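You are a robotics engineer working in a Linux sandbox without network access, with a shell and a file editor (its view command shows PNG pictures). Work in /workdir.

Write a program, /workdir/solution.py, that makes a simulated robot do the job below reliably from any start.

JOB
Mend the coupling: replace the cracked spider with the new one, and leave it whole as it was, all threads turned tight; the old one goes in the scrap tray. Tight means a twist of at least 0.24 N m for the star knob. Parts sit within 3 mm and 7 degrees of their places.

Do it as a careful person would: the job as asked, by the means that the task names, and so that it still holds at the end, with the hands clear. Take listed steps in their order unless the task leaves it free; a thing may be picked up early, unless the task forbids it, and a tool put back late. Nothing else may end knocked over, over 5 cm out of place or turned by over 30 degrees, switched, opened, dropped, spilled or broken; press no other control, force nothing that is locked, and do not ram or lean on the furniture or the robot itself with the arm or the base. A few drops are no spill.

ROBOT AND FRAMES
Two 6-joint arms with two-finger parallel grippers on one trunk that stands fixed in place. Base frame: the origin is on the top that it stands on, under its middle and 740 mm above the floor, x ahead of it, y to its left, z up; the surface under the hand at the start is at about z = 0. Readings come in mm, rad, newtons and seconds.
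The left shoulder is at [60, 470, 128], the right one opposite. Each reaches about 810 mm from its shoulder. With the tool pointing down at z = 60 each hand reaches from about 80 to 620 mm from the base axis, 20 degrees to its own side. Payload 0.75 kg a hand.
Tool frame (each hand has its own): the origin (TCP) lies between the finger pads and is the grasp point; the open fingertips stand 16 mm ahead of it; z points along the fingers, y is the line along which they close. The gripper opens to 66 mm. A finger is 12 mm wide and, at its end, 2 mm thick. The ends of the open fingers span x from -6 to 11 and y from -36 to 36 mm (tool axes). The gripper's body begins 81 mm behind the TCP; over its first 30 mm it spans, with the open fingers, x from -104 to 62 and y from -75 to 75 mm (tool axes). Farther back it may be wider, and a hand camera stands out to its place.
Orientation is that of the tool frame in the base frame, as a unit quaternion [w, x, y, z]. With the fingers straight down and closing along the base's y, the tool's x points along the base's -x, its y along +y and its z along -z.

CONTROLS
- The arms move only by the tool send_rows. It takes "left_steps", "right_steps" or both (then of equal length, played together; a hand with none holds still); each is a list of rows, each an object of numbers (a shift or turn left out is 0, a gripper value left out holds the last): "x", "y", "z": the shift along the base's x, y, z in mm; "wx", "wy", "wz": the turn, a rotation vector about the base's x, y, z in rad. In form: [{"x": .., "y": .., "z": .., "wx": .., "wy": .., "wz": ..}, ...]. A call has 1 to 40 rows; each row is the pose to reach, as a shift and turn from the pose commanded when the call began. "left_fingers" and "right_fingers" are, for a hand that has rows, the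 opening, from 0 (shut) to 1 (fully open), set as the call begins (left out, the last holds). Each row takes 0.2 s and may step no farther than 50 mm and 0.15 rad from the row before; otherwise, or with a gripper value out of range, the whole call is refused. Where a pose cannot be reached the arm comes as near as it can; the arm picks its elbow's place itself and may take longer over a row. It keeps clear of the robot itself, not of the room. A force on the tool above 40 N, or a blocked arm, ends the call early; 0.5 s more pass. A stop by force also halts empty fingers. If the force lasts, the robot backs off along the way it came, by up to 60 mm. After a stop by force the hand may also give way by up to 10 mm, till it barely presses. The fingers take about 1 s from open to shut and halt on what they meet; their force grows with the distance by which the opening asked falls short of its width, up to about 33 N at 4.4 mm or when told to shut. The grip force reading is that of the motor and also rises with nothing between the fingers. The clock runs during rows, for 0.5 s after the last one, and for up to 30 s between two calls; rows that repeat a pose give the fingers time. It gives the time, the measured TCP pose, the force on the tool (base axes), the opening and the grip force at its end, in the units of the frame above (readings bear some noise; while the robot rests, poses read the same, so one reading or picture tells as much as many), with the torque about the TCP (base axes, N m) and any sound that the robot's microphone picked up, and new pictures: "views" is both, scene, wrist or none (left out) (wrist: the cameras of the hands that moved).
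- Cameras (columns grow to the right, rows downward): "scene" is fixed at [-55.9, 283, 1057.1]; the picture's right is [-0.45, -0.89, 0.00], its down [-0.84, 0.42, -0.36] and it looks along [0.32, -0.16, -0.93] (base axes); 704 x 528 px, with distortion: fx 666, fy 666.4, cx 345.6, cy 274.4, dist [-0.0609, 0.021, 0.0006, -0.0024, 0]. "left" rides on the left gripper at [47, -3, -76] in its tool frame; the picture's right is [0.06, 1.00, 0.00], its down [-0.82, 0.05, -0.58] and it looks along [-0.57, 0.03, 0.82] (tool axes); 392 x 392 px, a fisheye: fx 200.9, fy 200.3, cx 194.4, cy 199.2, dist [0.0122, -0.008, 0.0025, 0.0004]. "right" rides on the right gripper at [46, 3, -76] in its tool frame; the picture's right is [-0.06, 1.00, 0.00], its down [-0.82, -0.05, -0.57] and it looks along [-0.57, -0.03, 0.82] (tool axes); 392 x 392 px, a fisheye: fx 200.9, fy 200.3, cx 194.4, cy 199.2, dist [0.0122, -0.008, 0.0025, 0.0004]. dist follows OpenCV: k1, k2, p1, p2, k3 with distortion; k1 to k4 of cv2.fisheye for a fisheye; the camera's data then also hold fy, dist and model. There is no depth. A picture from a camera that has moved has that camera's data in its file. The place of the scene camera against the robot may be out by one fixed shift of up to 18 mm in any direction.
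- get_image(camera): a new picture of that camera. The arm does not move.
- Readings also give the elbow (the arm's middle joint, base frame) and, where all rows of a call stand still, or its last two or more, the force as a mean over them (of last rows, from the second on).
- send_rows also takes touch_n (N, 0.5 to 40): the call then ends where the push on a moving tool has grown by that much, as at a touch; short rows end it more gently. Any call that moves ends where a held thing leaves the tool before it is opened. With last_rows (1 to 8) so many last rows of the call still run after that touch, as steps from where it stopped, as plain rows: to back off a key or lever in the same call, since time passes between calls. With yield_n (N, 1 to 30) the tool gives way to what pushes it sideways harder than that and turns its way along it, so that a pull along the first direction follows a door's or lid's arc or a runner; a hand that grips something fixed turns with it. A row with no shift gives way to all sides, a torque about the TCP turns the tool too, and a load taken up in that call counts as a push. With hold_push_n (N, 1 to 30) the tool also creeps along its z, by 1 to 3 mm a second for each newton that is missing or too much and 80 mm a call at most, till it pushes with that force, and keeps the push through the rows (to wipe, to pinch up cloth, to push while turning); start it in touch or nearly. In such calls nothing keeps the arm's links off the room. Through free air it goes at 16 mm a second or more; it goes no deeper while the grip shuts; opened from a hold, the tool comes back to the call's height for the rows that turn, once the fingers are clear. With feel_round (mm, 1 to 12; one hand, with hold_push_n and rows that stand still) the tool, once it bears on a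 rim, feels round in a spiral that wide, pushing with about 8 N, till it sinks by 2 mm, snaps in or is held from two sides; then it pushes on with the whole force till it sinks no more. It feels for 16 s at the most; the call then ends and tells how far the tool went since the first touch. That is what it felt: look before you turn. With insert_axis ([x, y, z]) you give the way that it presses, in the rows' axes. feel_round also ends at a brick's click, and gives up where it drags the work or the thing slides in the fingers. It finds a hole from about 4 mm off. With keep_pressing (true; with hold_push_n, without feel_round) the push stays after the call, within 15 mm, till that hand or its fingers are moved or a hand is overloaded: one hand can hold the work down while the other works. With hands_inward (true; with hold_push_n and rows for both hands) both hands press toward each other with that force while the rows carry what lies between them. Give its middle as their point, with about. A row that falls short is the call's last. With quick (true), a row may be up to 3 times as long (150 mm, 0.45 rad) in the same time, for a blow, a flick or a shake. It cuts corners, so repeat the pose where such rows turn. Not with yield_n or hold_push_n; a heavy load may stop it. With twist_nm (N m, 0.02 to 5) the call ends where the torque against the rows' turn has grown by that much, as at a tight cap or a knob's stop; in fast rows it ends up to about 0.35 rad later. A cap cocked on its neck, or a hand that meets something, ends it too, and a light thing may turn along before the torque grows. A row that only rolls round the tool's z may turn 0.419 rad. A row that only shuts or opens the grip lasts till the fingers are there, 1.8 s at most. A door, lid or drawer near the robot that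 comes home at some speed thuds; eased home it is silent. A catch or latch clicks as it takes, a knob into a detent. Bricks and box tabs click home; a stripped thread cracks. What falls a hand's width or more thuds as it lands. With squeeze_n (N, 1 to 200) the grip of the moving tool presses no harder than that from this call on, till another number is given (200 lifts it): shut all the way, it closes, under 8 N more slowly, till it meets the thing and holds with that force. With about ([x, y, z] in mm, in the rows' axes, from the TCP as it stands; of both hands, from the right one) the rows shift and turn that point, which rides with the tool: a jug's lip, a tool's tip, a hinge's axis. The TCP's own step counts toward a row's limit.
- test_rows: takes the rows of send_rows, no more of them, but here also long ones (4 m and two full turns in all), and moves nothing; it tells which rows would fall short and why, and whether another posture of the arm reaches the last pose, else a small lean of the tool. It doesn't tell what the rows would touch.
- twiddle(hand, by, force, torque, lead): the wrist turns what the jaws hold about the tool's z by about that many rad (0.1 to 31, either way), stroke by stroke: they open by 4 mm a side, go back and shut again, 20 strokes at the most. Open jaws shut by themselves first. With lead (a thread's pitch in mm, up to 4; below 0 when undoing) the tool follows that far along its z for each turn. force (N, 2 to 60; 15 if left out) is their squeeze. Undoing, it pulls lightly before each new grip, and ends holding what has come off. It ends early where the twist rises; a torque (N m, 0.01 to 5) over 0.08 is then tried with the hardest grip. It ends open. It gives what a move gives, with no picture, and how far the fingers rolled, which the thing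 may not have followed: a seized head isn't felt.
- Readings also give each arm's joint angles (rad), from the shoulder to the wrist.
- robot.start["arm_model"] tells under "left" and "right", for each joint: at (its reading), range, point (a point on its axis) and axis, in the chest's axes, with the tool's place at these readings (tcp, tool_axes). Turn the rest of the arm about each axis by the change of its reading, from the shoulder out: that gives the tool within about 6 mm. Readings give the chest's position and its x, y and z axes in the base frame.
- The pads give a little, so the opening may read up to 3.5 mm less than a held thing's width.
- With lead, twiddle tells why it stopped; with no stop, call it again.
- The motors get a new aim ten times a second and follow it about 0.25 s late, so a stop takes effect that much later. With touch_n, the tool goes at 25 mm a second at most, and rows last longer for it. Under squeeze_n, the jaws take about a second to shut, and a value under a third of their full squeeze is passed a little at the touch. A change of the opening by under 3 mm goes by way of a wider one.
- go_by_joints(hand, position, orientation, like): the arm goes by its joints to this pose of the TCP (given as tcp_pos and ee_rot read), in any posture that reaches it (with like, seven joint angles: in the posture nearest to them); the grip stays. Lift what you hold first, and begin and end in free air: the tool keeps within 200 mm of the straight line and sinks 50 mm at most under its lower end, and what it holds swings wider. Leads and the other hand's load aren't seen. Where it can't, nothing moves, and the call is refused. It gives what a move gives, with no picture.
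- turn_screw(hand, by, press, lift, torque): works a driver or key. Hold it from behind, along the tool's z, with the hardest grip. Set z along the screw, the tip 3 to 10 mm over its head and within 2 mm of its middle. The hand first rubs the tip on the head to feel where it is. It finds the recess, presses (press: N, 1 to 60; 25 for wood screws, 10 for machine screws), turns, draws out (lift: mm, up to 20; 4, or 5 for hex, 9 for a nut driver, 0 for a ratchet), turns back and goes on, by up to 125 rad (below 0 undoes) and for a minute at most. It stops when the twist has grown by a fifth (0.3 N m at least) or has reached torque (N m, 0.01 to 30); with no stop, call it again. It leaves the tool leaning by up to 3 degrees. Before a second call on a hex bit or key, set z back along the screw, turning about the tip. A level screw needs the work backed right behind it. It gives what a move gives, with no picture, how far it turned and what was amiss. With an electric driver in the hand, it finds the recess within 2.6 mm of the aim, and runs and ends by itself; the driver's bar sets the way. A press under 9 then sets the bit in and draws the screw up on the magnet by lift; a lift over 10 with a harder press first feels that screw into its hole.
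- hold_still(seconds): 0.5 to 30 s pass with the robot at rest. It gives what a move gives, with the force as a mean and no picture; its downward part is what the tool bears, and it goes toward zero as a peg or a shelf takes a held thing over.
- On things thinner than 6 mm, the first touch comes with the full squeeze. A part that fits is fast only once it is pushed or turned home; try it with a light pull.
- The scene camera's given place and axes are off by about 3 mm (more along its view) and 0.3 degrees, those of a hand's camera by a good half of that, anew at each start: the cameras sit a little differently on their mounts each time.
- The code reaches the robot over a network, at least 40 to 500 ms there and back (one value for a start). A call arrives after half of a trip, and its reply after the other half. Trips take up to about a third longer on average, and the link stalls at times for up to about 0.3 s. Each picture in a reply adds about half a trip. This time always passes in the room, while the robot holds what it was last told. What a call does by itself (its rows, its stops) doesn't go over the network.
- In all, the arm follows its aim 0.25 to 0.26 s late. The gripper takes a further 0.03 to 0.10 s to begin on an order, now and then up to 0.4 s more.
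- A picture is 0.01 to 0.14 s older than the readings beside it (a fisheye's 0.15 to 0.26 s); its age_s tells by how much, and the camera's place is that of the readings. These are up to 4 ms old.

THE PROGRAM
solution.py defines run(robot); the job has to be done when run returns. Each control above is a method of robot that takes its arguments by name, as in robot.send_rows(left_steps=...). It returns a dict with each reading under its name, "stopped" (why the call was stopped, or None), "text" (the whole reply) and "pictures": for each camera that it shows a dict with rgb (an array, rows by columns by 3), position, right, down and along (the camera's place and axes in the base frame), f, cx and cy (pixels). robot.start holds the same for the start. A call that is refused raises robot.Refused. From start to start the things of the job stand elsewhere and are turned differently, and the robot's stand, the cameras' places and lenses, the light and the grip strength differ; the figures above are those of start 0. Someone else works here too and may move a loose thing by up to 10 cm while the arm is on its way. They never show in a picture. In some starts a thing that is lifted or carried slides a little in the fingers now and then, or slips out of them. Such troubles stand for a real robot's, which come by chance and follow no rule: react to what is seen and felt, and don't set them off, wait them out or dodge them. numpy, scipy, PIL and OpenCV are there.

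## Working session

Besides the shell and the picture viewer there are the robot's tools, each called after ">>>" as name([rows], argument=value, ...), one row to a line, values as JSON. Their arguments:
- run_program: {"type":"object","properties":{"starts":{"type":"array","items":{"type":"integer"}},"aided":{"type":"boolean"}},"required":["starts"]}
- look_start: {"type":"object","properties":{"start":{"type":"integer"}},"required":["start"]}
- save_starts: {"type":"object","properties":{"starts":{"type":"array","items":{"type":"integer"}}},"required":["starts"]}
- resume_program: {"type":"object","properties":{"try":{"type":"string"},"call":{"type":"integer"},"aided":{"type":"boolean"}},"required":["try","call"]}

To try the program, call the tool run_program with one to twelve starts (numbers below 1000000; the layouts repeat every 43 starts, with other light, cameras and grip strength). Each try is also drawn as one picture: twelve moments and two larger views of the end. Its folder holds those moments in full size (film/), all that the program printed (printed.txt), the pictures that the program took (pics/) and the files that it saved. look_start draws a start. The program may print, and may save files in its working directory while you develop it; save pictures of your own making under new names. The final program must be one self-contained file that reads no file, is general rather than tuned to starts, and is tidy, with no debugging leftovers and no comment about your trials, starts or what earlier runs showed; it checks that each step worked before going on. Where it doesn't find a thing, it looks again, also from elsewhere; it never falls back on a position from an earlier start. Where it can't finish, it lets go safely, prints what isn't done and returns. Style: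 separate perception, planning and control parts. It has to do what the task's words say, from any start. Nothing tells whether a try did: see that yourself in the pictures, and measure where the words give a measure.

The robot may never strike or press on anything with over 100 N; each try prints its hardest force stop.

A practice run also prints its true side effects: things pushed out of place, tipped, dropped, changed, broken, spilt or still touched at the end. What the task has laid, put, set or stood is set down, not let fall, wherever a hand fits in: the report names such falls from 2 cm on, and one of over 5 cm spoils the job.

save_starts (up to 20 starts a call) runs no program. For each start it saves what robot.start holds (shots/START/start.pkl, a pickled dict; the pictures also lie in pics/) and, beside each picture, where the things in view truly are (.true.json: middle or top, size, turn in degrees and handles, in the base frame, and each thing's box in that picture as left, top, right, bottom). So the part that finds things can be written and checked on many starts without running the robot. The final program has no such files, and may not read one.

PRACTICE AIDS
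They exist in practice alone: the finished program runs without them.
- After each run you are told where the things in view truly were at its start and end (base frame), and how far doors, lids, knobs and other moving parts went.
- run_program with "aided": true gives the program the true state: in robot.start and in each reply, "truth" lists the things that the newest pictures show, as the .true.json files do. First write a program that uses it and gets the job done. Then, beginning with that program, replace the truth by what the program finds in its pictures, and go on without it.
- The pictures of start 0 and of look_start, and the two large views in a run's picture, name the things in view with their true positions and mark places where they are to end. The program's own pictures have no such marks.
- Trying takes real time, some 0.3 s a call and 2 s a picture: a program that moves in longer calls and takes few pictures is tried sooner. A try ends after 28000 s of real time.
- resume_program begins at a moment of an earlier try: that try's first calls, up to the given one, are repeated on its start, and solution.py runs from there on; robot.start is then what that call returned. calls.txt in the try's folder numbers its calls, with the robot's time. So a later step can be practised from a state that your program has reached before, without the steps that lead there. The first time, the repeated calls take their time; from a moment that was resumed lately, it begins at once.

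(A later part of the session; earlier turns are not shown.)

```bash
cd /workdir && cat src/i_job.py src/j_steps.py
```

```text
# ======================================================================================
# Control, part 2: looking, picking up, setting down and fitting.
# ======================================================================================

REST = (230.0, 440.0, 290.0)
ROCKING = (0, 1, 2, -1, -2, -3, -4, 3, 4, 0)   # turns, in units of a part's play, with which it is coaxed in where it catches
LOOKOUTS = [((200, 300, 280), 0), ((170, 170, 260), -40), ((230, 170, 250), -95), ((170, 190, 260), 80)]
MORE_LOOKOUTS = [((300, 220, 250), -60), ((290, 200, 250), -150), ((280, 300, 270), 50), ((220, 250, 250), -170)]


def mirrored(arm, position, yaw=0.0):
    """A pose given for the left arm, on this arm's side."""
    sign = np.sign(arm.kinematics.shoulder[1])
    return tool_pose(np.multiply(position, (1, sign, 1)), sign * yaw * DEG)


def hand_view(arm, shot):
    view = View(shot.picture)
    tool = nudged(shot.reading, arm.calibration.predict(shot.joints)[0])
    view.pose = tool @ arm.mount
    hide_hand(view, tool, shot.width)
    return view


class Worker:
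    def __init__(self, robot):
        self.robot, self.bench = robot, Bench()
        self.arms = [Arm(robot, side) for side in ("left", "right")]

    def other(self, arm):
        return self.arms[arm is self.arms[0]]

    def holder(self, part):
        return next((arm for arm in self.arms if arm.part is part), None)

    # ---- looking ----

    def tour(self, arm, lookouts):
        """Take a shot from each of these high places, and from them find the camera's true place on the hand."""
        shots = []
        arm.resync()
        for position, yaw in lookouts:
            arm.follow([mirrored(arm, position, yaw)])
            shots.append(arm.shot())
        arm.follow([mirrored(arm, REST)])
        arm.resting = True
        arm.mount = true_mount([(View(shot.picture), shot.width) for shot in shots], arm.stated_mount)
        TRACE('mount', (arm.mount - arm.stated_mount)[:3, 3])
        return [(arm, shot) for shot in shots]

    def survey(self):
        """Look over the bench with all cameras, and find the fixture, the new spider and the tray."""
        bench, shots = self.bench, []
        for arm in self.arms:
            arm.follow([mirrored(arm, REST)], FULL_OPENING)
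        for lookouts in (LOOKOUTS, MORE_LOOKOUTS):
            shots += self.tour(self.arms[0], lookouts) + self.tour(self.arms[1], lookouts)
            fixture = sight_fixture([hand_view(arm, shot) for arm, shot in shots])
            if fixture is not None:
                break
        else:
            raise Failure("the coupling was not found")
        bench.set_frame(fixture)
        for arm, shot in shots:
            self.learn(arm, shot)
        bench.set_frame(best_frame(fixture, [arm.calibration for arm in self.arms]))
        TRACE('F', bench.fixture.pose[:3, 3], yaw_of(bench.fixture.pose) / DEG)
        views = [hand_view(arm, shot) for arm, shot in shots] + self.overview()
        for view in views:
            bench.ground.carve(view)
        for part in (bench.new_spider, bench.tray):
            self.locate(part, views)
        for body in bench.bodies():
            bench.ground.plain |= ndimage.binary_dilation(shadow(body.corners()), iterations=3)
        bench.whole = False

    def locate(self, part, views):
        """Find a part for the first time, in these views or in further ones."""
        further = ([view] for view in self.sweep(self.bench.fixture.pose[:3, 3]))
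        if not any(self.bench.search(some, part) for some in itertools.chain([views], further)):
            raise Failure(f"the {part.name} was not found")

    def overview(self):
        """The scene camera's view, if the fixture shows well enough in it to put its pose right."""
        view = View(self.robot.get_image(camera="scene")["pictures"]["scene"])
        found = self.bench.register(view, self.bench.fixture.pose[:3, 3], np.diag(np.square([8, 8, 8, 0.003, 0.003, 0.015])))
        if found:
            view.pose = found[0] @ view.pose
        return [view] if found else []

    def learn(self, arm, shot):
        """Calibrate the arm on what this shot shows of the fixture."""
        error, covariance = arm.calibration.predict(shot.joints)
        tool = nudged(shot.reading, error)
        if arm.part:
            arm.part.pose = tool @ arm.grip
        found = self.bench.register(hand_view(arm, shot), tool[:3, 3], covariance)
        if found:
            arm.calibration.add(shot.joints, difference(found[0] @ tool, shot.reading), found[1].information)

    def look(self, arm, fresh_grip=False):
        """Take a picture, and learn from it where the hand is and how it holds its part."""
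        shot = arm.shot()
        self.feel_grip(arm)
        self.learn(arm, shot)
        view = hand_view(arm, shot)
        self.bench.ground.carve(view)
        if arm.part:
            self.check_grip(arm, view, fresh_grip)
        return view

    def feel_grip(self, arm):
        part = arm.part
        if part and abs(arm.width - part.kind.grip_width) > 7:
            part.pose, part.state, arm.part = arm.tool @ arm.grip, LOST, None
            raise Mishap(f"the {part.name} is no longer in the fingers")

    def check_grip(self, arm, view, fresh):
        part, tool = arm.part, arm.tool
        part.pose = tool @ arm.grip
        axes = linalg.block_diag(tool[:3, :3], tool[:3, :3])
        firm, loose = (fit_body([view], part, axes @ np.diag(np.square(spread)) @ axes.T, self.bench.bodies([part]), pivot=tool[:3, 3], **options)
                       for spread, options in (([0.15, 0.15, 0.15, 0.004, 0.004, 0.004], dict(reaches=(3, 2, 2))),
                                               ([2.5, 0.4, 2.5, 0.02, 0.08, 0.03], dict(search=9))))
        fit = loose if loose.count > firm.count * (1.0 if fresh else 1.15) else firm
        part.pose, arm.grip = fit.pose, inverse(tool) @ fit.pose
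        TRACE('grip', part.name, firm.count, loose.count, fit.support, arm.grip[:3, 3], arm.grip[:2, 2] / DEG, tool_yaw(inverse(arm.grip)) / DEG, arm.width)

    def look_from(self, arm, goal):
        self.travel(arm, goal, None if arm.part else FULL_OPENING)
        return self.look(arm)

    def sweep(self, position):
        """Views of the bench, from over this position at first and then from farther and farther off."""
        for arm in (arm for arm in self.arms if not arm.resting):
            if arm.tool[2, 3] < 110:
                arm.rise(110 - arm.tool[2, 3])
            yield self.look(arm)
        arm = self.nearest_arm(position)
        yield from (self.look_from(arm, tool) for tool in plan_looks(self.bench, arm.kinematics, position, ((20, 230), (100, 200))))
        for lookouts, arm in itertools.product((LOOKOUTS, MORE_LOOKOUTS), (arm, self.other(arm))):
            yield from (self.look_from(arm, mirrored(arm, *lookout)) for lookout in lookouts)
            self.rest(arm)
            yield from self.overview()

    def inspect(self, part, views=()):
        """Look closely at the place where a part is thought to be, and learn how it lies there, if it does."""
        arm = self.nearest_arm(part.middle)
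        looks = plan_looks(self.bench, arm.kinematics, part.middle, slant_offsets(part), self.bench.bodies([part]))
        try:
            close = [self.look_from(arm, tool) for tool in looks]
            views = close if len(close) > 1 else [*close, *views]
            if views and not self.bench.identify(views, part):
                part.state = LOST
        except Mishap:
            part.state = LOST
            raise
        return part.state == LOOSE

    def find(self, part):
        """Find a part that is not where it was, from as many sides as it takes."""
        TRACE('HUNT', part.name)
        last, views, tried = part.middle, [], []
        at_seat = part.kind is not TRAY and norm(last[:2] - self.bench.seat(part)[:2, 3]) < 30

        def visits(place):
            return sum(norm(place - before) < 35 for before in tried)

        for view in self.sweep(last):
            views.append(view)
            if at_seat and self.bench.search_seat(view, part):
                return
            place = min(self.bench.strays(views, part, last), key=lambda at: (visits(at), norm(at[:2] - last[:2])), default=None)
            if place is not None and visits(place) < 2:
                tried.append(place)
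                part.lay(part.standing, upright(place - part.standing.solids[0].centre))
                if self.inspect(part, views[-3:]):
                    return
        raise Failure(f"the {part.name} was not found")

    def hunt(self, part):
        """Find a lost part and, if it has fallen, look after the things that it may have struck."""
        last = part.middle
        self.find(part)
        if last[2] > 45 and part.state == LOOSE:
            for thing in self.bench.neighbours(part, [last, part.middle], 50):
                if not self.inspect(thing):
                    self.find(thing)

    def sight(self, arm, part, limit=np.inf):
        """Measure a part from where the hand is now. It should lie within `limit` of where it was thought to be."""
        before, fit = part.pose, self.bench.track(self.look(arm), part)
        move = difference(part.pose, before)
        if fit is None and part.state == LOOSE or norm(move[:3]) + part.kind.radius * abs(move[5]) > limit:
            if part.state == LOOSE and (fit is None or fit.support < 0.8 or part.standing is HUB):   # its jaws do not show from above
                part.state = LOST
            raise Mishap(f"the {part.name} is not where it was")

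    # ---- moving ----

    def travel(self, arm, goal, opening=None):
        if not self.other(arm).resting:
            self.rest(self.other(arm))
        self.route(arm, goal, opening)

    def route(self, arm, goal, opening=None):
        points = hand_points(max(arm.width, opening or 0))
        if arm.part:
            points = np.vstack([points, apply(arm.grip, part_points(arm.part.kind))])
        arm.follow(plan_route(arm.kinematics, Obstacles(self.bench), arm.tool, goal, points), opening)
        if arm.unsure:
            arm.resync()

    def rest(self, arm):
        self.route(arm, mirrored(arm, REST))
        arm.resting = True

    def draw_back(self):
        """After a mishap: take stock of the grip, and raise the working hand out of whatever it is in."""
        for arm in (arm for arm in self.arms if not arm.resting):
            arm.play([arm.command] * 4)
            arm.unsure = True
            with contextlib.suppress(Mishap):
                self.feel_grip(arm)
            if arm.part is None:
                arm.set_fingers(np.clip(arm.width + 16, 46, FULL_OPENING))
            points = np.vstack([hand_points(arm.width)] + ([apply(arm.grip, part_points(arm.part.kind))] if arm.part else []))
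            height = Obstacles(self.bench).rise_needed(arm.tool, points, 10.0)
            if height > 0:
                arm.rise(min(height + 5, HOVER))

    def nearest_arm(self, position):
        return max(self.arms, key=lambda arm: arm.kinematics.spare_reach(tool_pose(position, 0)))

    # ---- handling ----

    def reach_for(self, arm, part, hold):
        """Bring the open fingers round a part, to the pose `hold` in its frame, following it by eye."""
        kind = part.kind

        def grip(rise=0.0):
            return shifted(squared(part) @ hold, UP * rise)

        self.travel(arm, grip(HOVER), open_for(kind))
        self.sight(arm, part, 15)
        clear = kind.depth - kind.grip_height + 22
        arm.settle(grip(clear), 0.9)
        self.sight(arm, part, 8)
        free, arm.aim = arm.burden(), grip(clear)
        if arm.sink(grip()[2, 3], free, 5.5, 7.0):
            raise Mishap(f"the fingers came down on something at the {part.name}")
        for _ in range(3):
            self.sight(arm, part, 8)
            miss = difference(grip(), arm.tool)
            TRACE('at grip', miss[:3], miss[3:] / DEG)
            if norm(miss[:2]) < 1.0 and abs(miss[2]) < 2.0:
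                break
            arm.settle(grip(), 0.7)

    def clasp(self, arm, part):
        grip = inverse(arm.tool) @ part.pose
        arm.play([arm.command] * 5, 0)
        TRACE('clasp', part.name, arm.width, arm.force)
        if abs(arm.width - part.kind.grip_width) > 4:
            part.state = LOST
            raise Mishap(f"the fingers did not close rightly on the {part.name}")
        grip[1, 3] -= apply(grip, part.solids[0].centre)[1]
        arm.grip = grip

    def lift(self, arm, part, height):
        arm.part, part.state = part, HELD
        arm.rise(height, 3.0)
        TRACE('lifted', part.name, difference(arm.tool, arm.aim)[:3], arm.force)
        self.look(arm, fresh_grip=True)

    def pick_up(self, arm, part, hold):
        height = part.kind.entry + 10 if part.state == SEATED else 20
        self.reach_for(arm, part, hold)
        self.clasp(arm, part)
        self.lift(arm, part, height)

    def let_go(self, arm, part, state):
        """Open the fingers, draw them off the part, and look at it."""
        arm.ease()
        part.pose, part.state, arm.part = arm.tool @ arm.grip, state, None
        arm.play([arm.command] * 3, min(part.kind.grip_width + 15, FULL_OPENING))
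        arm.rise(HOVER)

    def lower(self, arm, place):
        """Stand the held part at the place below it, and see that it stands there."""
        part = arm.part
        arm.settle(shifted(place @ inverse(arm.grip), UP * 7), 2.5, 2)
        if not arm.sink(arm.aim[2, 3] - 18, arm.burden(), 3.0) or (arm.tool @ arm.grip)[2, 3] > place[2, 3] + 9:
            raise Mishap(f"the {part.name} did not come to rest where it should")
        self.let_go(arm, part, LOST if part.kind.fallen else LOOSE)
        if part.state == LOOSE:
            part.pose = levelled(part.pose, place[2, 3])
            self.sight(arm, part)

    def park(self, arm, taker=None, square=()):
        """Set the held part down on the bench, as upright as the grip allows, where it can be picked up again:
        by the hand `taker` in one of the `square` grips, if those are given."""
        part = arm.part
        taker = arm if taker is None or part.kind.fallen else taker
        for kind, rest in rests_for(part, inverse(arm.grip), part.kind):
            wanted = raising_grips(part, kind) if kind.fallen else square
            place = plan_spot(self.bench, part, arm.grip, kind, rest, arm.kinematics, taker.kinematics, self.other(arm).kinematics, wanted)
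            if place is not None:
                break
        else:
            raise Failure(f"there is no free place for the {part.name}")
        self.travel(arm, shifted(place @ inverse(arm.grip), UP * HOVER))
        odd = self.bench.unexpected(self.look(arm), kind, place)
        if len(odd):
            self.bench.ground.block(odd)
            raise Mishap(f"the place for the {part.name} is not free")
        self.lower(arm, place)

    def fetch(self, arm, part, yaws, make_room=True):
        """Get a loose part into this hand, squarely and at one of these yaws. If it has fallen over, or lies too far
        off or too near to something for that, either hand first moves it, or its neighbour, to lie better."""
        square = [grip_on(part.standing, yaw) for yaw in yaws]
        for rounds in range(1, 11):
            if part.state == LOST:
                self.hunt(part)
            if part.state != HELD:
                onward = [(hand, raising_grips(part, part.kind), 0.0) for hand in self.arms] if part.kind.fallen else [(arm, square, 0.0)]
                moves = [(hand, all_grips(part.kind), rounds * (4.5 if part.kind.fallen else 2.5)) for hand in self.arms]
                plans = [(*plan_grip(self.bench, hand.kinematics, part, holds), hand, extra) for hand, holds, extra in onward + moves]
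                TRACE('fetch', part.name, [round(float(m[0]), 2) for m in plans])
                cost, hold, hand, _ = min(plans, key=lambda plan: plan[0] + plan[3])
                if not np.isfinite(cost):
                    self.make_room(part, self.bench.neighbours(part, [part.middle], 25) if make_room else [])
                    continue
                TRACE('hold', hand.side, tool_yaw(squared(part) @ hold) / DEG, 180 - tilt_of(squared(part) @ hold) / DEG, hold[:3, 3])
                part.reached_at.append(squared(part) @ hold)
                self.pick_up(hand, part, hold)
            if arm.part is part and not part.kind.fallen and any(alike(inverse(arm.grip), hold, 20, 10 * DEG) for hold in square):
                return
            self.park(self.holder(part), arm, square)
        raise Failure(f"the {part.name} could not be brought within reach")

    def make_room(self, part, neighbours):
        """Move the nearest of a part's neighbours away from it."""
        if not neighbours:
            raise Failure(f"neither hand can get at the {part.name}")
        thing, arm = neighbours[0], self.nearest_arm(neighbours[0].middle)
        self.fetch(arm, thing, thing.standing.grip_yaws, make_room=False)
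        self.park(arm)

    def put_in(self, arm, seat, yaw):
        """Offer the held part to its seat, twice if need be. If it will not go in, set it down, to be looked at and gripped anew."""
        part = arm.part
        for width in (3, 5):
            free = self.line_up(arm, seat, yaw)
            if self.work_in(arm, free, seat[2, 3] + part.kind.thread, width):
                return
            self.draw_back()
        self.park(arm)
        part.state = LOST
        raise Mishap(f"the {part.name} did not go home")

    def line_up(self, arm, seat, yaw):
        """Bring the held part just over its seat, the tool turned near to `yaw`. Returns the arm's burden there."""
        kind = arm.part.kind

        def goal(rise):
            extra = wrap(tool_yaw(seat @ inverse(arm.grip)) - yaw)
            return shifted(seat @ upright((0, 0, 0), wrap(extra, kind.symmetry) - extra) @ inverse(arm.grip), UP * rise)

        self.travel(arm, goal(kind.entry + 22))
        self.look(arm)
        for _ in range(3):
            arm.settle(goal(kind.entry + 4), 0.45, 6)
            self.look(arm)
            miss = difference(goal(kind.entry + 4), arm.tool)
            TRACE('over seat', miss[:3], miss[3:] / DEG)
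            if norm(miss[:2]) < 0.6 and norm(miss[3:]) < 0.8 * DEG:
                break
        free, arm.aim = arm.burden(), goal(kind.entry + 4)
        return free

    def work_in(self, arm, free, home, width):
        """Lower the held part till its foot is at the height `home`. Where it catches, rock it, then feel round this widely.
        Returns whether it went in."""
        def gap():
            TRACE('offered', arm.part.name, (arm.tool @ arm.grip)[2, 3] - home, rocked / DEG, arm.twist - twist)
            return (arm.tool @ arm.grip)[2, 3] - home

        twist, rocked, play = arm.twist, 0.0, arm.part.kind.play
        lowest = arm.aim[2, 3] - arm.part.kind.entry - 14
        for angle in np.multiply(ROCKING, play) if play else [0.0]:
            if angle != rocked and np.sign(rocked - angle) * (arm.twist - twist) < 0.4:
                arm.roll(angle - rocked, 0.03)
                rocked = angle
            arm.sink(lowest, free)
            if gap() < 2.5:
                return True
        arm.feel_round(width)
        return gap() < 4.0


# ======================================================================================
# Control, part 3: the steps of the repair. Each can be tried again, and then goes on with what is left of it.
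# ======================================================================================

STROKE = 300 * DEG    # five lobes of a knob
SNUG, TIGHT = 0.2, 0.5
OUT_OF_THE_WAY = 85.0   # things lower than this are clear of a hand that works at the coupling


class Repair(Worker):
    def steps(self):
        bench = self.bench
        yield "find the parts", self.survey
        yield from ((f"take off the {part.name}", partial(self.take_off, part)) for part in (*bench.knobs, bench.bridge, bench.hub))
        yield "put the cracked spider in the scrap tray", partial(self.scrap, bench.old_spider)
        yield from ((f"fit the {part.name}", partial(self.fit, part)) for part in (bench.new_spider, bench.hub, bench.bridge))
        yield from ((f"screw the {knob.name} tight", partial(self.screw_on, knob)) for knob in bench.knobs)
        yield "move the hands clear", self.stand_clear

    def at_axis(self):
        """The arm for all work at the coupling's axis, and its tool's yaw there: the fingers then keep well away from the posts."""
        fixture = self.bench.fixture.pose
        arm = self.nearest_arm(self.bench.seat(self.bench.bridge)[:3, 3])
        azimuth = arm.kinematics.azimuth(fixture[:3, 3])
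        return arm, azimuth + wrap(yaw_of(fixture) - azimuth, np.pi)

    # ---- taking apart ----

    def reach_for_knob(self, arm, knob, sense):
        """Get round the knob with as much of the wrist's turn ahead, in this sense, as its lobes allow."""
        back = arm.kinematics.azimuth(knob.position) - sense * (ROLL_LIMIT - 32 * DEG) - yaw_of(knob.pose)
        self.reach_for(arm, knob, grip_on(KNOB, back - wrap(back, KNOB.symmetry)))
        self.clasp(arm, knob)

    def turn_knob(self, arm, knob, sense, step=ROW_ROLL, push=0.5, **options):
        """One stroke, to the end of the wrist's turn."""
        before = arm.joints[-1]
        arm.ease(UP * sense * push)
        arm.roll(sense * ROLL_LIMIT - arm.kinematics.roll(arm.tool), step, **options)
        travel = sense * PITCH * abs(arm.joints[-1] - before) / (2 * np.pi)
        knob.pose = upright(knob.position + UP * travel, tool_yaw(arm.tool))
        TRACE('stroke', knob.position[2], arm.tool[:3, 3], arm.twist, arm.force, arm.joints[-1])

    def grip_anew(self, arm, knob, sense):
        arm.roll(-sense * STROKE, opening=KNOB.grip_width + 15, wait=2)
        goal = upright(knob.position, tool_yaw(arm.tool)) @ grip_on(KNOB)
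        miss = difference(goal, arm.tool)
        TRACE('back', miss[:3])
        if 1.5 < max(norm(miss[:2]), 0.6 * abs(miss[2])) < 10:
            arm.settle(goal, 1.2, 3)
        if norm(difference(goal, arm.tool)[:3]) > 4.5:
            raise Mishap(f"the hand has strayed from the {knob.name}")
        self.clasp(arm, knob)

    def unscrew(self, arm, knob):
        self.reach_for_knob(arm, knob, 1)
        for _ in range(14):
            self.turn_knob(arm, knob, 1)
            if knob.position[2] > KNOB.seat_height + KNOB.thread + 0.5:
                height = arm.tool[2, 3]
                arm.rise(7, 3.5)
                TRACE('pull', arm.tool[2, 3] - height, arm.force)
                if arm.tool[2, 3] > height + 3:
                    return self.lift(arm, knob, 14)
                arm.ease()
            self.grip_anew(arm, knob, 1)
        raise Failure(f"the {knob.name} does not come off")

    def lift_out(self, part):
        arm, yaw = self.at_axis()
        self.pick_up(arm, part, grip_on(part.kind, yaw - yaw_of(self.bench.fixture.pose)))

    def take_off(self, part):
        """Get the part off the fixture and onto the bench, where it is not in the hands' way."""
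        while part.state != LOOSE or part.corners()[:, 2].max() > OUT_OF_THE_WAY:
            if part.state == LOST:
                self.hunt(part)
            elif part.state == HELD:
                self.park(self.holder(part))
            elif part.state == LOOSE:
                self.fetch(self.nearest_arm(part.middle), part, part.standing.grip_yaws)
            elif part.kind is KNOB:
                self.unscrew(self.nearest_arm(part.position + UP * 60), part)
            else:
                self.lift_out(part)

    def scrap(self, part):
        tray = self.bench.tray
        if part.state == LOST:
            self.hunt(part)
        if part.state == SEATED:
            arm, yaw = self.at_axis()
            self.travel(arm, tool_pose(part.position + UP * 90, yaw))
            fit = self.bench.match(self.look(arm), part, part.pose, [1.5, 1.5, 5, 0.15, 0.15, 0.1], 6)
            if fit:
                part.seen_at(fit.pose)
            self.lift_out(part)
        if tray.state == LOST:
            self.hunt(tray)
        arm = self.holder(part)
        if arm is None or plan_drop(self.bench, part, arm.grip, arm.kinematics) is None:
            arm = self.nearest_arm(tray.position)
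            self.fetch(arm, part, part.kind.grip_yaws)
        for rise, limit in ((2 * HOVER, 25), (HOVER, 6)):
            place = plan_drop(self.bench, part, arm.grip, arm.kinematics)
            if place is None:
                raise Failure("the scrap tray is out of reach")
            self.travel(arm, shifted(place @ inverse(arm.grip), UP * rise))
            self.sight(arm, tray, limit)
        self.lower(arm, place)
        if np.any(np.abs(apply(inverse(tray.pose), part.position)[:2]) > (40, 25)):
            raise Mishap(f"the {part.name} does not lie in the tray")

    # ---- putting together ----

    def fit(self, part):
        (arm, yaw), seat = self.at_axis(), self.bench.seat(part)
        self.fetch(arm, part, yaw - yaw_of(seat) + np.arange(0, 2 * np.pi - 0.1, part.standing.symmetry))
        self.put_in(arm, seat, yaw)
        self.let_go(arm, part, SEATED)
        self.check_seat(arm, part, 3.0)

    def check_seat(self, arm, part, tolerance):
        """See that the part has stayed in its seat."""
        seat = self.bench.seat(part)
        for _ in range(3):
            part.pose = upright(seat[:3, 3], yaw_of(part.pose if part.kind is KNOB else seat))
            if self.bench.track(self.look(arm), part):
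                TRACE('seated', part.name, part.position - seat[:3, 3])
                if norm(part.position - seat[:3, 3]) < tolerance:
                    return
            arm.roll(-np.sign(arm.kinematics.roll(arm.tool)) * 25 * DEG)
        part.state = LOST
        raise Mishap(f"the {part.name} does not sit rightly")

    def screw_on(self, knob):
        seat = self.bench.seat(knob)
        arm = self.nearest_arm(seat[:3, 3] + UP * 60)
        if knob.state == LOST:
            self.hunt(knob)
        if knob.state != SEATED:
            self.start_on_stud(arm, knob)
        for _ in range(6):
            self.reach_for_knob(arm, knob, -1)
            if self.tighten(arm, knob):
                break
            self.run_down(arm, knob)
        else:
            raise Mishap(f"the {knob.name} does not get tight")
        self.leave_knob(arm)
        if knob.position[2] > seat[2, 3] + 4:
            self.unscrew(arm, knob)
            raise Mishap(f"the {knob.name} bound before it was down")
        self.check_seat(arm, knob, 5.0)

    def start_on_stud(self, arm, knob):
        """Set the knob on its stud, give it a first turn under a light push, and leave it."""
        start = self.bench.seat(knob)[:3, 3] + UP * KNOB.thread
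        self.fetch(arm, knob, KNOB.grip_yaws)
        yaw = arm.kinematics.azimuth(start) + ROLL_LIMIT - 10 * DEG
        self.put_in(arm, upright(start - UP * KNOB.thread, yaw - tool_yaw(inverse(arm.grip))), yaw)
        knob.pose = upright(start)
        self.turn_knob(arm, knob, -1, push=2.5, twist_nm=SNUG, may_stop=True)
        if (arm.tool @ arm.grip)[2, 3] > start[2] + 3:
            raise Mishap(f"the {knob.name} has not stayed on its stud")
        knob.state, arm.part = SEATED, None
        self.leave_knob(arm)

    def run_down(self, arm, knob):
        """Turn the knob on till its twist rises, or the hand must be placed anew, and leave it."""
        for _ in range(12):
            self.turn_knob(arm, knob, -1, 0.25, twist_nm=SNUG, may_stop=True)
            if arm.unsure:
                break
            self.grip_anew(arm, knob, -1)
        self.leave_knob(arm)

    def tighten(self, arm, knob):
        """Turn on in small steps till the twist is reached. False if the knob still runs freely."""
        arm.ease()
        twists = [0.0]
        while np.mean(twists[-2:]) < TIGHT and len(twists) < (40 if twists[-1] > SNUG else 12):
            arm.roll(-0.035)
            twists.append(arm.twist)
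        TRACE('tight', np.array(twists), arm.width, knob.position[2], arm.tool[2, 3], arm.force)
        arm.roll(0.05)
        knob.pose = upright(knob.position, tool_yaw(arm.tool))
        return np.mean(twists[-2:]) >= TIGHT

    def leave_knob(self, arm):
        arm.play([arm.command] * 3, KNOB.grip_width + 15)
        arm.rise(HOVER)

    def stand_clear(self):
        for arm in sorted(self.arms, key=lambda arm: arm.resting):
            if not arm.resting:
                self.rest(arm)

    def give_up(self):
        """Set down whatever is held, and draw the hands away."""
        for arm in self.arms:
                attempt(self, lambda: arm.part and self.park(arm), 3)
            self.draw_back()
            attempt(self, self.stand_clear, 2)


def attempt(repair, step, tries=8):
    for left in reversed(range(tries)):
        try:
            return step()
        except Mishap as mishap:
            TRACE('MISHAP', mishap)
            if not left:
                raise
            with contextlib.suppress(Mishap):
                repair.draw_back()


def run(robot):
    repair = Repair(robot)
    steps = list(repair.steps())
    for done, (name, step) in enumerate(steps):
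        TRACE('STEP', name, repair.arms[0].reply['clock'], repair.arms[1].reply['clock'])
        try:
            attempt(repair, step)
        except Exception as failure:
            TRACE('FAILED', failure, '' if isinstance(failure, Failure) else traceback.format_exc())
            repair.give_up()
            print(f"Stopped, as {failure}. Not done: {'; '.join(name for name, _ in steps[done:])}.")
            return
    print("The coupling is mended.")
```

```bash
cd /workdir && cat src/f_bench.py src/b_parts.py
```

```text
# ======================================================================================
# Perception, part 4: what is known of the bench, and where the hands truly are.
# ======================================================================================

SEATED, LOOSE, HELD, LOST = "seated", "loose", "held", "lost"
LEVEL, CEILING = 10.0, 300.0


class Part(Body):
    def __init__(self, name, kind, at=(0, 0)):
        super().__init__(kind.solids)
        self.name, self.kind, self.at, self.state = name, kind, at, LOST
        self.standing, self.kinds, self.reached_at = kind, [kind, *FALLEN.get(kind, ())], []

    @property
    def position(self):
        return self.pose[:3, 3]

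    @property
    def middle(self):
        return apply(self.pose, self.solids[0].centre)

    def lay(self, kind, T):
        self.kind, self.solids, self.pose, self.state = kind, kind.solids, T, LOOSE

    def seen_at(self, T):
        """Take up a measured pose, as the one of its like turns that is nearest to the last."""
        extra = yaw_of(inverse(self.pose) @ T)
        self.pose = T @ upright((0, 0, 0), wrap(extra, self.kind.symmetry) - extra)


class Calibration:
    """Learns, from sights of the fixture, how far one arm's tool truly is from where it is read."""

    SPREAD = np.r_[[1.3 * DEG] * 6, [0.5 * DEG] * 12, 6, 6, 2, 1, 1, 1]
    LOCAL = np.array([0.6, 0.6, 0.8, 0.12 * DEG, 0.12 * DEG, 0.12 * DEG])
    NOISE = np.array([0.1, 0.1, 0.2, 0.05 * DEG, 0.05 * DEG, 0.05 * DEG])
    NEAR = np.array([0.2, 0.25, 0.3, 0.3, 0.4, 0.7, 12.0])   # in each joint's angle, and in sights gone by

    def __init__(self, kinematics):
        self.kinematics, self.sights = kinematics, 0
        self.places, self.features = np.zeros((0, 7)), np.zeros((0, len(self.SPREAD)))
        self.errors, self.noises, self.gain = np.zeros(0), [], np.zeros((0, 0))

    def _features(self, joints):
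        T, J = self.kinematics.forward(joints)
        shifts = np.vstack([np.c_[np.eye(3), T[:3, :3]], np.zeros((3, 6))])
        return np.c_[J, J * np.sin(joints), J * np.cos(joints), shifts] * self.SPREAD

    def _link(self, places, features):
        apart = (places[:, None] - self.places) / self.NEAR
        nearness = np.exp(-0.5 * np.sum(apart[..., :6] ** 2, -1) - np.abs(apart[..., 6]))
        return features @ self.features.T + np.kron(nearness, np.diag(self.LOCAL ** 2))

    def add(self, joints, error, information):
        self.sights += 1
        noise = 4 * np.linalg.inv(information + np.diag(1 / np.square([30, 30, 30, 0.3, 0.3, 0.3])))
        self.noises = self.noises[-49:] + [noise + np.diag(self.NOISE ** 2)]
        self.places = np.vstack([self.places[-49:], np.r_[joints, self.sights]])
        self.features = np.vstack([self.features[-49 * 6:], self._features(joints)])
        self.errors = np.r_[self.errors[-49 * 6:], error]
        self.gain = np.linalg.inv(self._link(self.places, self.features) + linalg.block_diag(*self.noises))

    def predict(self, joints):
        """The tool's expected error, as a nudge, and the covariance of that."""
        features = self._features(joints)
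        link = self._link(np.r_[joints, self.sights][None], features)
        weights = link @ self.gain
        return weights @ self.errors, features @ features.T + np.diag(self.LOCAL ** 2) - weights @ link.T

    def frame_effect(self, pivot):
        """What the errors gain where the fixture is thought to be shifted along x or y, or turned about the pivot."""
        tools = [self.kinematics.forward(place[:6])[0][:3, 3] for place in self.places]
        return np.vstack([np.zeros((0, 3))] + [np.c_[np.eye(6)[:, :2], np.r_[np.cross(UP, tool - pivot), UP]] for tool in tools])


def best_frame(fixture_pose, calibrations):
    """The fixture's pose that leaves the arms the likeliest errors. The calibrations are changed to suit."""
    effects = [calibration.frame_effect(fixture_pose[:3, 3]) for calibration in calibrations]
    information = np.diag([1e-3, 1e-3, 100]) + sum(H.T @ own.gain @ H for H, own in zip(effects, calibrations))
    x, y, yaw = change = -np.linalg.solve(information, sum(H.T @ own.gain @ own.errors for H, own in zip(effects, calibrations)))
    for H, own in zip(effects, calibrations):
        own.errors = own.errors + H @ change
    return nudged(fixture_pose, np.array([x, y, 0, 0, 0, yaw]))


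class Ground:
    """For each cell of the bench, a height above which pictures have shown it to be empty."""

    def __init__(self):
        self.grid = bench_grid(CELL)
        self.height = np.full(self.grid.shape[:2], CEILING)
        self.plain = np.zeros(self.height.shape, bool)   # where nothing stood but the things of the job

    def carve(self, view):
        mat = cv2.erode(colour_mask(view, MAT).astype(np.uint8), np.ones((3, 3), np.uint8)).astype(bool) & view.open
        for z in (0.0, 20.0, 40.0, 70.0, 110.0, 160.0):
            cells = np.nonzero(self.height > z)
            points = np.c_[self.grid[cells], np.full(len(cells[0]), z)]
            empty = view.picks(mat, view.project(points)) & (unit(points - view.eye)[:, 2] < -0.45)
            self.height[cells] = np.where(empty, z, self.height[cells])
        self.plain |= self.height == 0

    def shrouded(self, eye, rays):
        """Whether each ray passes where something may stand that does not belong to the job."""
        levels = np.arange(0, 160, 10.0)
        cells = cell_of(eye + rays[:, None] * ((levels - eye[2]) / np.minimum(rays[:, 2:], -0.05))[..., None])
        return (~self.plain[cells] & (self.height[cells] > levels)).any(-1)

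    def block(self, points, height=50.0):
        for point in points:
            near = norm(self.grid - point[:2]) < 15
            self.height[near] = np.maximum(self.height[near], height)


def assembly():
    """The solids of the whole coupling as it stands mended."""
    places = [(BRIDGE, (0, 0)), (HUB, (0, 0))] + [(KNOB, at) for at in POSTS]
    return FIXTURE + [solid.moved(upright([*at, kind.seat_height])) for kind, at in places for solid in kind.solids]


def sight_fixture(views):
    """The fixture's pose, from all the views that show its bridge, or None."""
    found = []
    for view in views:
        for _, place in likely_places(view, BRIDGE, BRIDGE.seat_height, count=2):
            fit = fit_body([view], Body(assembly(), levelled(place, 0)), [25, 25, 12, 0.04, 0.04, 0.15],
                           reaches=(10, 8, 6, 4, 3, 2, 2), search=12)
            TRACE('fixture', fit.count, fit.support, fit.pose[:3, 3], yaw_of(fit.pose) / DEG)
            if fit.count > 100 and fit.support > 0.5:
                found.append(fit.pose)
    if not found:
        return None
    yaw = np.angle(sum(np.exp(2j * yaw_of(T)) for T in found)) / 2
    return upright([*np.median([T[:2, 3] for T in found], 0), 0], yaw % np.pi - np.pi)


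class Bench:
    """The fixture, the parts and the free ground. The fixture's pose, once sighted, defines the frame."""

    def __init__(self):
        self.fixture, self.ground, self.whole = Body(FIXTURE), Ground(), True
        self.knobs = [Part(f"{side} star knob", KNOB, at) for side, at in zip(("left", "right"), POSTS)]
        self.bridge, self.hub = Part("bridge", BRIDGE), Part("upper hub", HUB)
        self.old_spider, self.new_spider = Part("cracked spider", OLD_SPIDER), Part("new spider", NEW_SPIDER)
        self.tray = Part("scrap tray", TRAY)
        self.parts = [*self.knobs, self.bridge, self.hub, self.old_spider, self.new_spider, self.tray]

    def set_frame(self, fixture_pose):
        self.fixture.pose = fixture_pose
        for part in (*self.knobs, self.bridge, self.hub, self.old_spider):
            part.pose, part.state = self.seat(part), SEATED

    def seat(self, part):
        return self.fixture.pose @ pose([*part.at, part.kind.seat_height])

    def bodies(self, but=()):
        known = [self.fixture] + [part for part in self.parts if part.state != LOST]
        return [body for body in known if body not in but]

    def neighbours(self, part, places, gap):
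        """The loose parts still to be fitted that lie within this gap of the part at any of these places, the nearest first."""
        things = [thing for thing in self.parts if thing.state == LOOSE and thing not in (part, self.old_spider, self.tray)]
        gaps = [norm(np.array(places)[:, None, :2] - apply(thing.pose, part_points(thing.kind))[:, :2]).min() - part.kind.radius for thing in things]
        return [things[k] for k in np.argsort(gaps) if gaps[k] < gap]

    def register(self, view, pivot, covariance):
        """Fit the fixture in a view whose pose is uncertain. Returns the move that puts the view right, and
        the fit, or None where too little of the fixture shows."""
        solids = assembly() if self.whole else FIXTURE
        others = [part for part in self.parts if part.state != LOST and not (self.whole and part.state == SEATED)]
        unsure = np.sqrt(np.trace(covariance[:3, :3]) + 200 ** 2 * np.trace(covariance[3:, 3:]))
        options = dict(search=min(3 * unsure, 24), reaches=(8, 6, 4, 3, 2, 2)) if unsure > 3.5 else dict(reaches=(4, 3, 2, 2))
        fit = fit_body([view], Body(solids, self.fixture.pose), 4 * covariance, others, pivot=pivot, **options)
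        TRACE('register', fit.count, fit.support, unsure, difference(self.fixture.pose @ inverse(fit.pose) @ pose(pivot), pose(pivot)) / [1, 1, 1, DEG, DEG, DEG])
        if fit.count < 60 or fit.support < 0.45:
            return None
        return self.fixture.pose @ inverse(fit.pose), fit

    def match(self, view, part, guess, spread, search=0, support=0.5):
        if part.kind is HUB:   # it looks the same however it is turned
            guess, spread = guess @ upright((0, 0, 0), yaw_of(part.pose) - yaw_of(guess)), [*spread[:5], 1e-4]
        reaches = (6, 4, 3, 2, 2) if search else (4, 3, 2, 2)
        fit = fit_body([view], Body(part.solids, guess), spread, self.bodies([part]), reaches, search)
        TRACE('match', part.name, fit.count, fit.support, fit.pose[:3, 3], yaw_of(fit.pose) / DEG, tilt_of(fit.pose) / DEG)
        return fit if fit.count >= 20 and fit.support >= support else None

    def candidates(self, view, part):
        """Fits of a loose part, each with its merit, wherever the view shows its colour and shape."""
        taken = [other for other in self.parts if other is not part and other.state in (SEATED, LOOSE) and other.kind is part.kind]
        for score, place in likely_places(view, part.kind):
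            if score > 0.45 and all(norm(place[:2, 3] - other.position[:2]) > 25 for other in taken):
                fit = self.match(view, part, place, [8, 8, 3, DEG, DEG, 15 * DEG], search=6)
                if fit:
                    yield score * fit.support * fit.count ** 0.3, fit

    def track(self, view, part):
        """Measure a part near where it was last seen or, if it is loose and fits poorly there, anywhere in the view.
        Returns the fit, or None."""
        fit = self.match(view, part, part.pose, [6, 6, 2, DEG, DEG, 10 * DEG], search=8, support=0.38)
        if part.state == LOOSE and not part.kind.fallen and (fit is None or fit.support < 0.72):
            better = [(merit, rival) for merit, rival in self.candidates(view, part)
                      if fit is None or rival.support > fit.support + 0.1 and rival.count > fit.count]
            fit = max(better, key=itemgetter(0), default=(0, fit))[1]
        if fit:
            part.seen_at(fit.pose)
        return fit

    def search(self, views, part):
        """Look for a part that stands anywhere on the bench."""
        found = [candidate for view in views for candidate in self.candidates(view, part)]
        if found:
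            part.lay(part.kind, max(found, key=itemgetter(0))[1].pose)
        return bool(found)

    def search_seat(self, view, part):
        """Look for a part in, or just over, its seat."""
        for rise in np.array([0, 0.5, 1]) * part.kind.entry:
            fit = self.match(view, part, shifted(self.seat(part), UP * rise), [2, 2, 5, 0.1, 0.1, 0.2], search=6, support=0.6)
            if fit:
                part.pose, part.state = fit.pose, SEATED
                return True
        return False

    def without_known(self, view, but=(), lowest=0.0):
        """The view, less all the known solids that stand higher than `lowest`."""
        rest = copy.copy(view)
        rest.open = view.open.copy()
        for body in self.bodies(but):
            for solid in (solid for solid in body.solids if solid.z1 > lowest):
                rest.hide(apply(body.pose, solid.corners()))
        return rest

    def blobs(self, view, part):
        """Places at which something of the part's colour and size seems to have come to lie, the likeliest first."""
        places = likely_places(self.without_known(view, [part], 8.0), part.standing, count=6)
        return [place for score, place in places if score > 0.4 and self.ground.plain[cell_of(place[:3, 3])]]

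    def votes(self, views, part, points, slack):
        """For each point, the views that show the part's colour within `slack` of it, where the mat or the fixture's
        plate should show, less three times those that show another colour."""
        votes = np.zeros(len(points))
        for view in views:
            pixels, reach = view.project(points), points - view.eye
            distance, behind = cast(view.eye, unit(reach), self.bodies([part]))
            off = view.picks(ndimage.distance_transform_edt(~colour_mask(view, part.kind.colour)), pixels) * norm(reach) / view.focal[0]
            telling = np.isin(behind, (MAT, BLUE)) & ~self.ground.shrouded(view.eye, unit(reach))
            votes += (view.sees(pixels) & (distance > norm(reach))) * np.where(off < slack, telling, -3)
        return votes

    def lump(self, views, part, around):
        """The points of the largest piece of space near `around` in which two views or more show the part's colour."""
        if part.standing not in PROPPED:
            return np.zeros((0, 3))
        across = np.arange(-120, 121, 5.0)
        points = np.stack(np.meshgrid(around[0] + across, around[1] + across, np.arange(3, 170, 5.0), indexing="ij"), -1)
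        votes = self.votes(views, part, points.reshape(-1, 3), 1.5).reshape(points.shape[:3])
        labels = ndimage.label((votes > 1) & self.ground.plain[cell_of(points)])[0]
        sizes = np.bincount(labels[labels > 0], minlength=2)
        return points[(labels == sizes.argmax()) & (sizes.max() > 120)]

    def strays(self, views, part, last):
        """Where the part's middle may be: in blobs that a second view bears out, or in a lump near its last place."""
        middles = np.array([place[:3, 3] + part.standing.solids[0].centre for view in views[-4:] for place in self.blobs(view, part)])
        found = list(middles[self.votes(views[-4:], part, middles, 7.0) > 1]) if len(middles) else []
        lump = self.lump(views, part, last) if 3 <= len(views) <= 5 else ()
        return found + ([lump.mean(0)] if len(lump) else [])

    def fits_at_rest(self, views, part):
        """Fits of the part in each way in which it can lie on the mat, near the place where it is thought to be."""
        near = [[place[:3, 3] for place in self.blobs(view, part) if norm(place[:2, 3] - part.middle[:2]) < 30 + part.kind.radius] for view in views]
        if any(near):
            at = np.median([places[0] for places in near if places], 0)
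            for kind in part.kinds:
                for yaw in yaw_of(part.pose) + np.arange(0, kind.symmetry - 0.01, (10 if part.standing is BRIDGE else 30) * DEG):
                    yield kind, fit_body(views, Body(kind.solids, upright(at, yaw) @ kind.rest), [9, 9, 3, DEG, DEG, 15 * DEG],
                                         self.bodies([part]), search=12, pivot=at)

    def fits_propped(self, views, part):
        """Fits of the part, at any height and slant, from the poses that fill its lump best."""
        lump, starts = self.lump(views, part, part.middle), []
        if len(lump) == 0:
            return
        nearest, middle = spatial.cKDTree(lump), lump.mean(0)
        for kind in PROPPED[part.standing]:
            centred = shifted(kind.rest, -apply(kind.rest, kind.solids[0].centre))
            poses = np.array([upright(middle, yaw) @ centred for yaw in np.arange(0, kind.symmetry - 0.01, 12 * DEG)])
            misses = nearest.query(spread_out(poses, part_points(kind)))[0]
            starts += [(miss, kind, T) for miss, T in zip(np.square(misses).mean(1), poses)]
        for _, kind, T in sorted(starts, key=itemgetter(0))[:24]:
            roll = 1e-4 if part.standing is HUB else 20 * DEG   # the hub looks the same however it is turned about its axis
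            spread = [8 * DEG, 8 * DEG, roll] if part.standing is HUB else [roll, 6 * DEG, 6 * DEG]
            covariance = linalg.block_diag(64 * np.eye(3), T[:3, :3] @ np.diag(np.square(spread)) @ T[:3, :3].T)
            yield kind, fit_body(views, Body(kind.solids, T), covariance, self.bodies([part]), (8, 6, 4, 3, 2, 2), 10, middle)

    def identify(self, views, part):
        """Tell how the part lies, from close views of its place. Returns whether they show it there."""
        def rated(fits, liking):
            """The best few, each fitted to one view at a time, since the views' poses differ a little."""
            for kind, fit in sorted(fits, key=lambda trial: -trial[1].merit)[:6]:
                singles = [fit_body([view], Body(kind.solids, fit.pose), [2, 2, 1.5, DEG, DEG, DEG], self.bodies([part]), (4, 3, 2, 2))
                           for view in views]
                if sum(single.count for single in singles) >= 45:
                    yield sum(single.merit for single in singles) * liking * (0.9 if kind.fallen else 1), fit.pose, singles

        trials = [*rated(self.fits_at_rest(views, part), 1.0), *rated(self.fits_propped(views, part), 0.8)]
        merit, T, singles = max(trials, key=itemgetter(0), default=(0, None, None))
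        TRACE('identify', part.name, len(views), round(merit), [f.count for f in singles or ()])
        if merit <= 0:
            return False
        kind = min([*part.kinds, *PROPPED.get(part.standing, ())],
                   key=lambda kind: tilt_of(T @ inverse(kind.rest)) - 10 * DEG * (kind in part.kinds))
        part.lay(kind, upright(T[:3, 3], jaws_turn(views, [single.pose[:3, 3] for single in singles])) if kind is HUB else T)
        TRACE('lies', part.name, part.middle, tilt_of(part.pose) / DEG, yaw_of(part.pose @ inverse(kind.rest)) / DEG, 'rest', tilt_of(kind.rest) / DEG)
        return True

    def unexpected(self, view, kind, T):
        """Points under a part of this kind, at the pose T, at which the view shows the edges of something on the mat."""
        under = self.ground.grid[ndimage.binary_dilation(shadow(Body(kind.solids, T).corners()), iterations=2)]
        points = np.c_[under, np.zeros(len(under))]
        light = tones(cv2.GaussianBlur(view.rgb, (0, 0), 1.0))[..., 2]
        edges = ndimage.maximum_filter(light, 7) - ndimage.minimum_filter(light, 7) > 0.2
        bare = ndimage.binary_erosion(self.without_known(view).open, iterations=4)
        odd = view.picks(bare & edges & ~colour_mask(view, MAT), view.project(points))
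        return points[odd] if odd.sum() > 5 else points[:0]


# ======================================================================================
# The parts. Each has its origin on its axis, at its foot; the fixture's x runs along the bridge.
# ======================================================================================

MAT, BLUE, ORANGE, STEEL, FACE, BLACK, HOLE, RED, BROWN, BRASS, MIRROR = range(11)
COLOURS = [(105, 128, 98), (85, 110, 140), (235, 140, 50), (150, 148, 140), (205, 203, 195), (50, 48, 48), (12, 11, 11),
           (215, 50, 45), (170, 120, 65), (130, 105, 35), (80, 92, 75)]


def star_outline(lobe_at=13.4, lobe_radius=4.65, core=13.9):
    angles = np.arange(72) * 5 * DEG
    off = wrap(angles, 60 * DEG)
    chord = lobe_radius ** 2 - (lobe_at * np.sin(off)) ** 2
    radii = np.maximum(core, np.where(chord > 0, lobe_at * np.cos(off) + np.sqrt(np.abs(chord)), 0))
    return heading(angles).T * radii[:, None]


def spider_outline():
    leg = np.array([(10.2, -5.9), (11.5, -2.1), (27.5, -5.2), (28, 0), (27.5, 5.2), (11.5, 2.1)])
    return np.vstack([turned_2d(leg, (30 + 60 * k) * DEG) for k in range(6)])


def face(material, outline, z, holes=(), trust=1.0):
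    return Prism(material, outline, z - 0.02, z + 0.02, holes, trust)


POST_X, STUD_TOP, PITCH = 75.0, 151.0, 1.25
POSTS = [np.array([x, 0.0]) for x in (-POST_X, POST_X)]
FIXTURE = ([Prism(BLUE, rounded_box(210.3, 119.6, 1.5, 2), 0.8, 7), Prism(BLUE, rounded_box(88, 74, 6), 7, 55, trust=0),
            Prism(STEEL, circle(25.8, count=36), 55, 75), Prism(STEEL, circle(25), 75, 89, trust=0)]
           + [Prism(FACE, circle(6.4, (x, y), 12), 7, 12.5) for x in (-90.8, 90.8) for y in (-45.4, 45.4)]
           + [solid for at in POSTS for solid in (
               Prism(STEEL, circle(9.1, at), 7, 124.9, trust=0), face(FACE, circle(9.1, at), 125),
               Prism(STEEL, circle(3.95, at, 16), 125, STUD_TOP - 0.1, trust=0.5), face(FACE, circle(3.45, at, 16), STUD_TOP))])


@dataclass(eq=False)
class Kind:
    """A sort of loose part, as it rests on the mat, and how the hand holds it."""
    solids: list
    colour: int
    symmetry: float       # the least turn that leaves it the same
    seat_height: float    # of its foot in the fixture
    entry: float          # how far above its seat it first meets the fixture
    grip_height: float    # of the TCP over its foot
    grip_width: float
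    grip_yaws: np.ndarray
    play: float = 0.0     # the turn that its seat leaves it
    thread: float = 0.0   # how far above its seat its thread takes
    offsets: tuple = (0,)   # from its middle, along its length, at which it may be gripped
    rest: np.ndarray = field(default_factory=lambda: np.eye(4))   # its pose over the point of the mat under its middle

    @property
    def radius(self):
        return max(norm(solid.outline).max() for solid in self.solids)

    @property
    def depth(self):
        """The height of its first solid, which is the one that is gripped."""
        return apply(self.rest, self.solids[0].corners())[:, 2].max()

    @property
    def fallen(self):
        return tilt_of(self.rest) > 0

    def tipped(self, tilt, solids, width, spin=(0, 0, 0), reach=10.0):
        """The same part, given a spin and then fallen over toward x. The fingers close along y, and `reach` past its middle."""
        T = pose(rotation=turn([0, tilt, 0]) @ turn(spin)) @ pose(-solids[0].centre)
        middle = -min(apply(T, solid.corners())[:, 2].min() for solid in solids)
        lying = {} if tilt > 179 * DEG else dict(symmetry=2 * np.pi, grip_yaws=np.array([0, np.pi]))
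        return replace(self, solids=solids, rest=shifted(T, UP * middle), grip_height=max(middle + 16 - reach, 18.5), grip_width=width, **lying)


def part_points(kind):
    """Points, in the part's frame, round the foot and the top of each of its solids."""
    return np.vstack([solid.contour(UP * z, 8.0)[0] for solid in kind.solids for z in (-1e4, 1e4)])


KNOB = Kind([Prism(BLACK, star_outline(), 9.1, 21), Prism(BLACK, circle(8.8), 0, 9.1),
             face(HOLE, circle(4.7, count=16), 21.05), face(HOLE, circle(4.7, count=16), -0.05)],
            BLACK, 60 * DEG, 137, 14, 24, 30.7, np.arange(6) * 60 * DEG, thread=7.5)
BRIDGE = Kind([Prism(ORANGE, rounded_box(186.1, 36.2, 18.09, 9), 0, 12, [circle(8.5)] + [circle(4.8, at, 16) for at in POSTS]),
               face(BRASS, circle(12.6), 12.05, [circle(8.5)], trust=0)],
              ORANGE, 180 * DEG, 125, 26, 19, 35.5, np.arange(2) * 180 * DEG, 0.6 * DEG, offsets=(0, -32, 32, -58, 58))
HUB = Kind([Prism(MIRROR, circle(26, count=36), 0, 32.6, trust=0), face(STEEL, circle(26, count=36), 32.75),
            Prism(STEEL, circle(7.3), 32.75, 70), face(STEEL, circle(6.7), 74)],
           STEEL, 120 * DEG, 77, 14, 37, 50.9, np.arange(12) * 30 * DEG, 2 * DEG)
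OLD_SPIDER, NEW_SPIDER = (Kind([Prism(colour, spider_outline(), 1, 15)], colour, 60 * DEG, 75, 14, 20, 54.5, np.arange(6) * 60 * DEG, 2 * DEG)
                          for colour in (BROWN, RED))
TRAY_FLOOR = Prism(STEEL, rounded_box(124, 94, 7), 0, 4)
TRAY = Kind([Prism(STEEL, rounded_box(130, 100, 10), 0, 30, [TRAY_FLOOR.outline]), TRAY_FLOOR],
            STEEL, 180 * DEG, 0, 0, 0, 0, np.zeros(0))

JAW_HALF_ANGLE = 20   # degrees; the hub's jaws are at 60, 180 and 300
HUB_SIDE = [Prism(STEEL, circle(26, count=36), 14, 32.75), Prism(STEEL, circle(7.3), 32.75, 74), Prism(STEEL, circle(25), 0, 14, trust=0)]
# The ways in which parts lie on the mat after a fall, best first. (The bridge, whose faces are alike, topples flat from its one.)
FALLEN = {KNOB: [KNOB.tipped(tilt * DEG, KNOB.solids, 35.0, UP * 30 * DEG) for tilt in (50, 90, 180)],
          HUB: [HUB.tipped(tilt * DEG, HUB_SIDE, HUB.grip_width) for tilt in (90, 114.5)],
          BRIDGE: [BRIDGE.tipped(0, BRIDGE.solids, 11.5, (63 * DEG, 0, 0))]}
# The ways in which they may lean on other things.
PROPPED = {HUB: [HUB] + [HUB.tipped(tilt * DEG, HUB_SIDE, HUB.grip_width) for tilt in range(15, 170, 15)],
           BRIDGE: [BRIDGE] + [BRIDGE.tipped(tilt * DEG, BRIDGE.solids, BRIDGE.grip_width) for tilt in range(10, 70, 10)]
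           + [BRIDGE.tipped(tilt * DEG, BRIDGE.solids, 11.5, (90 * DEG, 0, 0), 3.0) for tilt in range(0, 70, 10)]}
```

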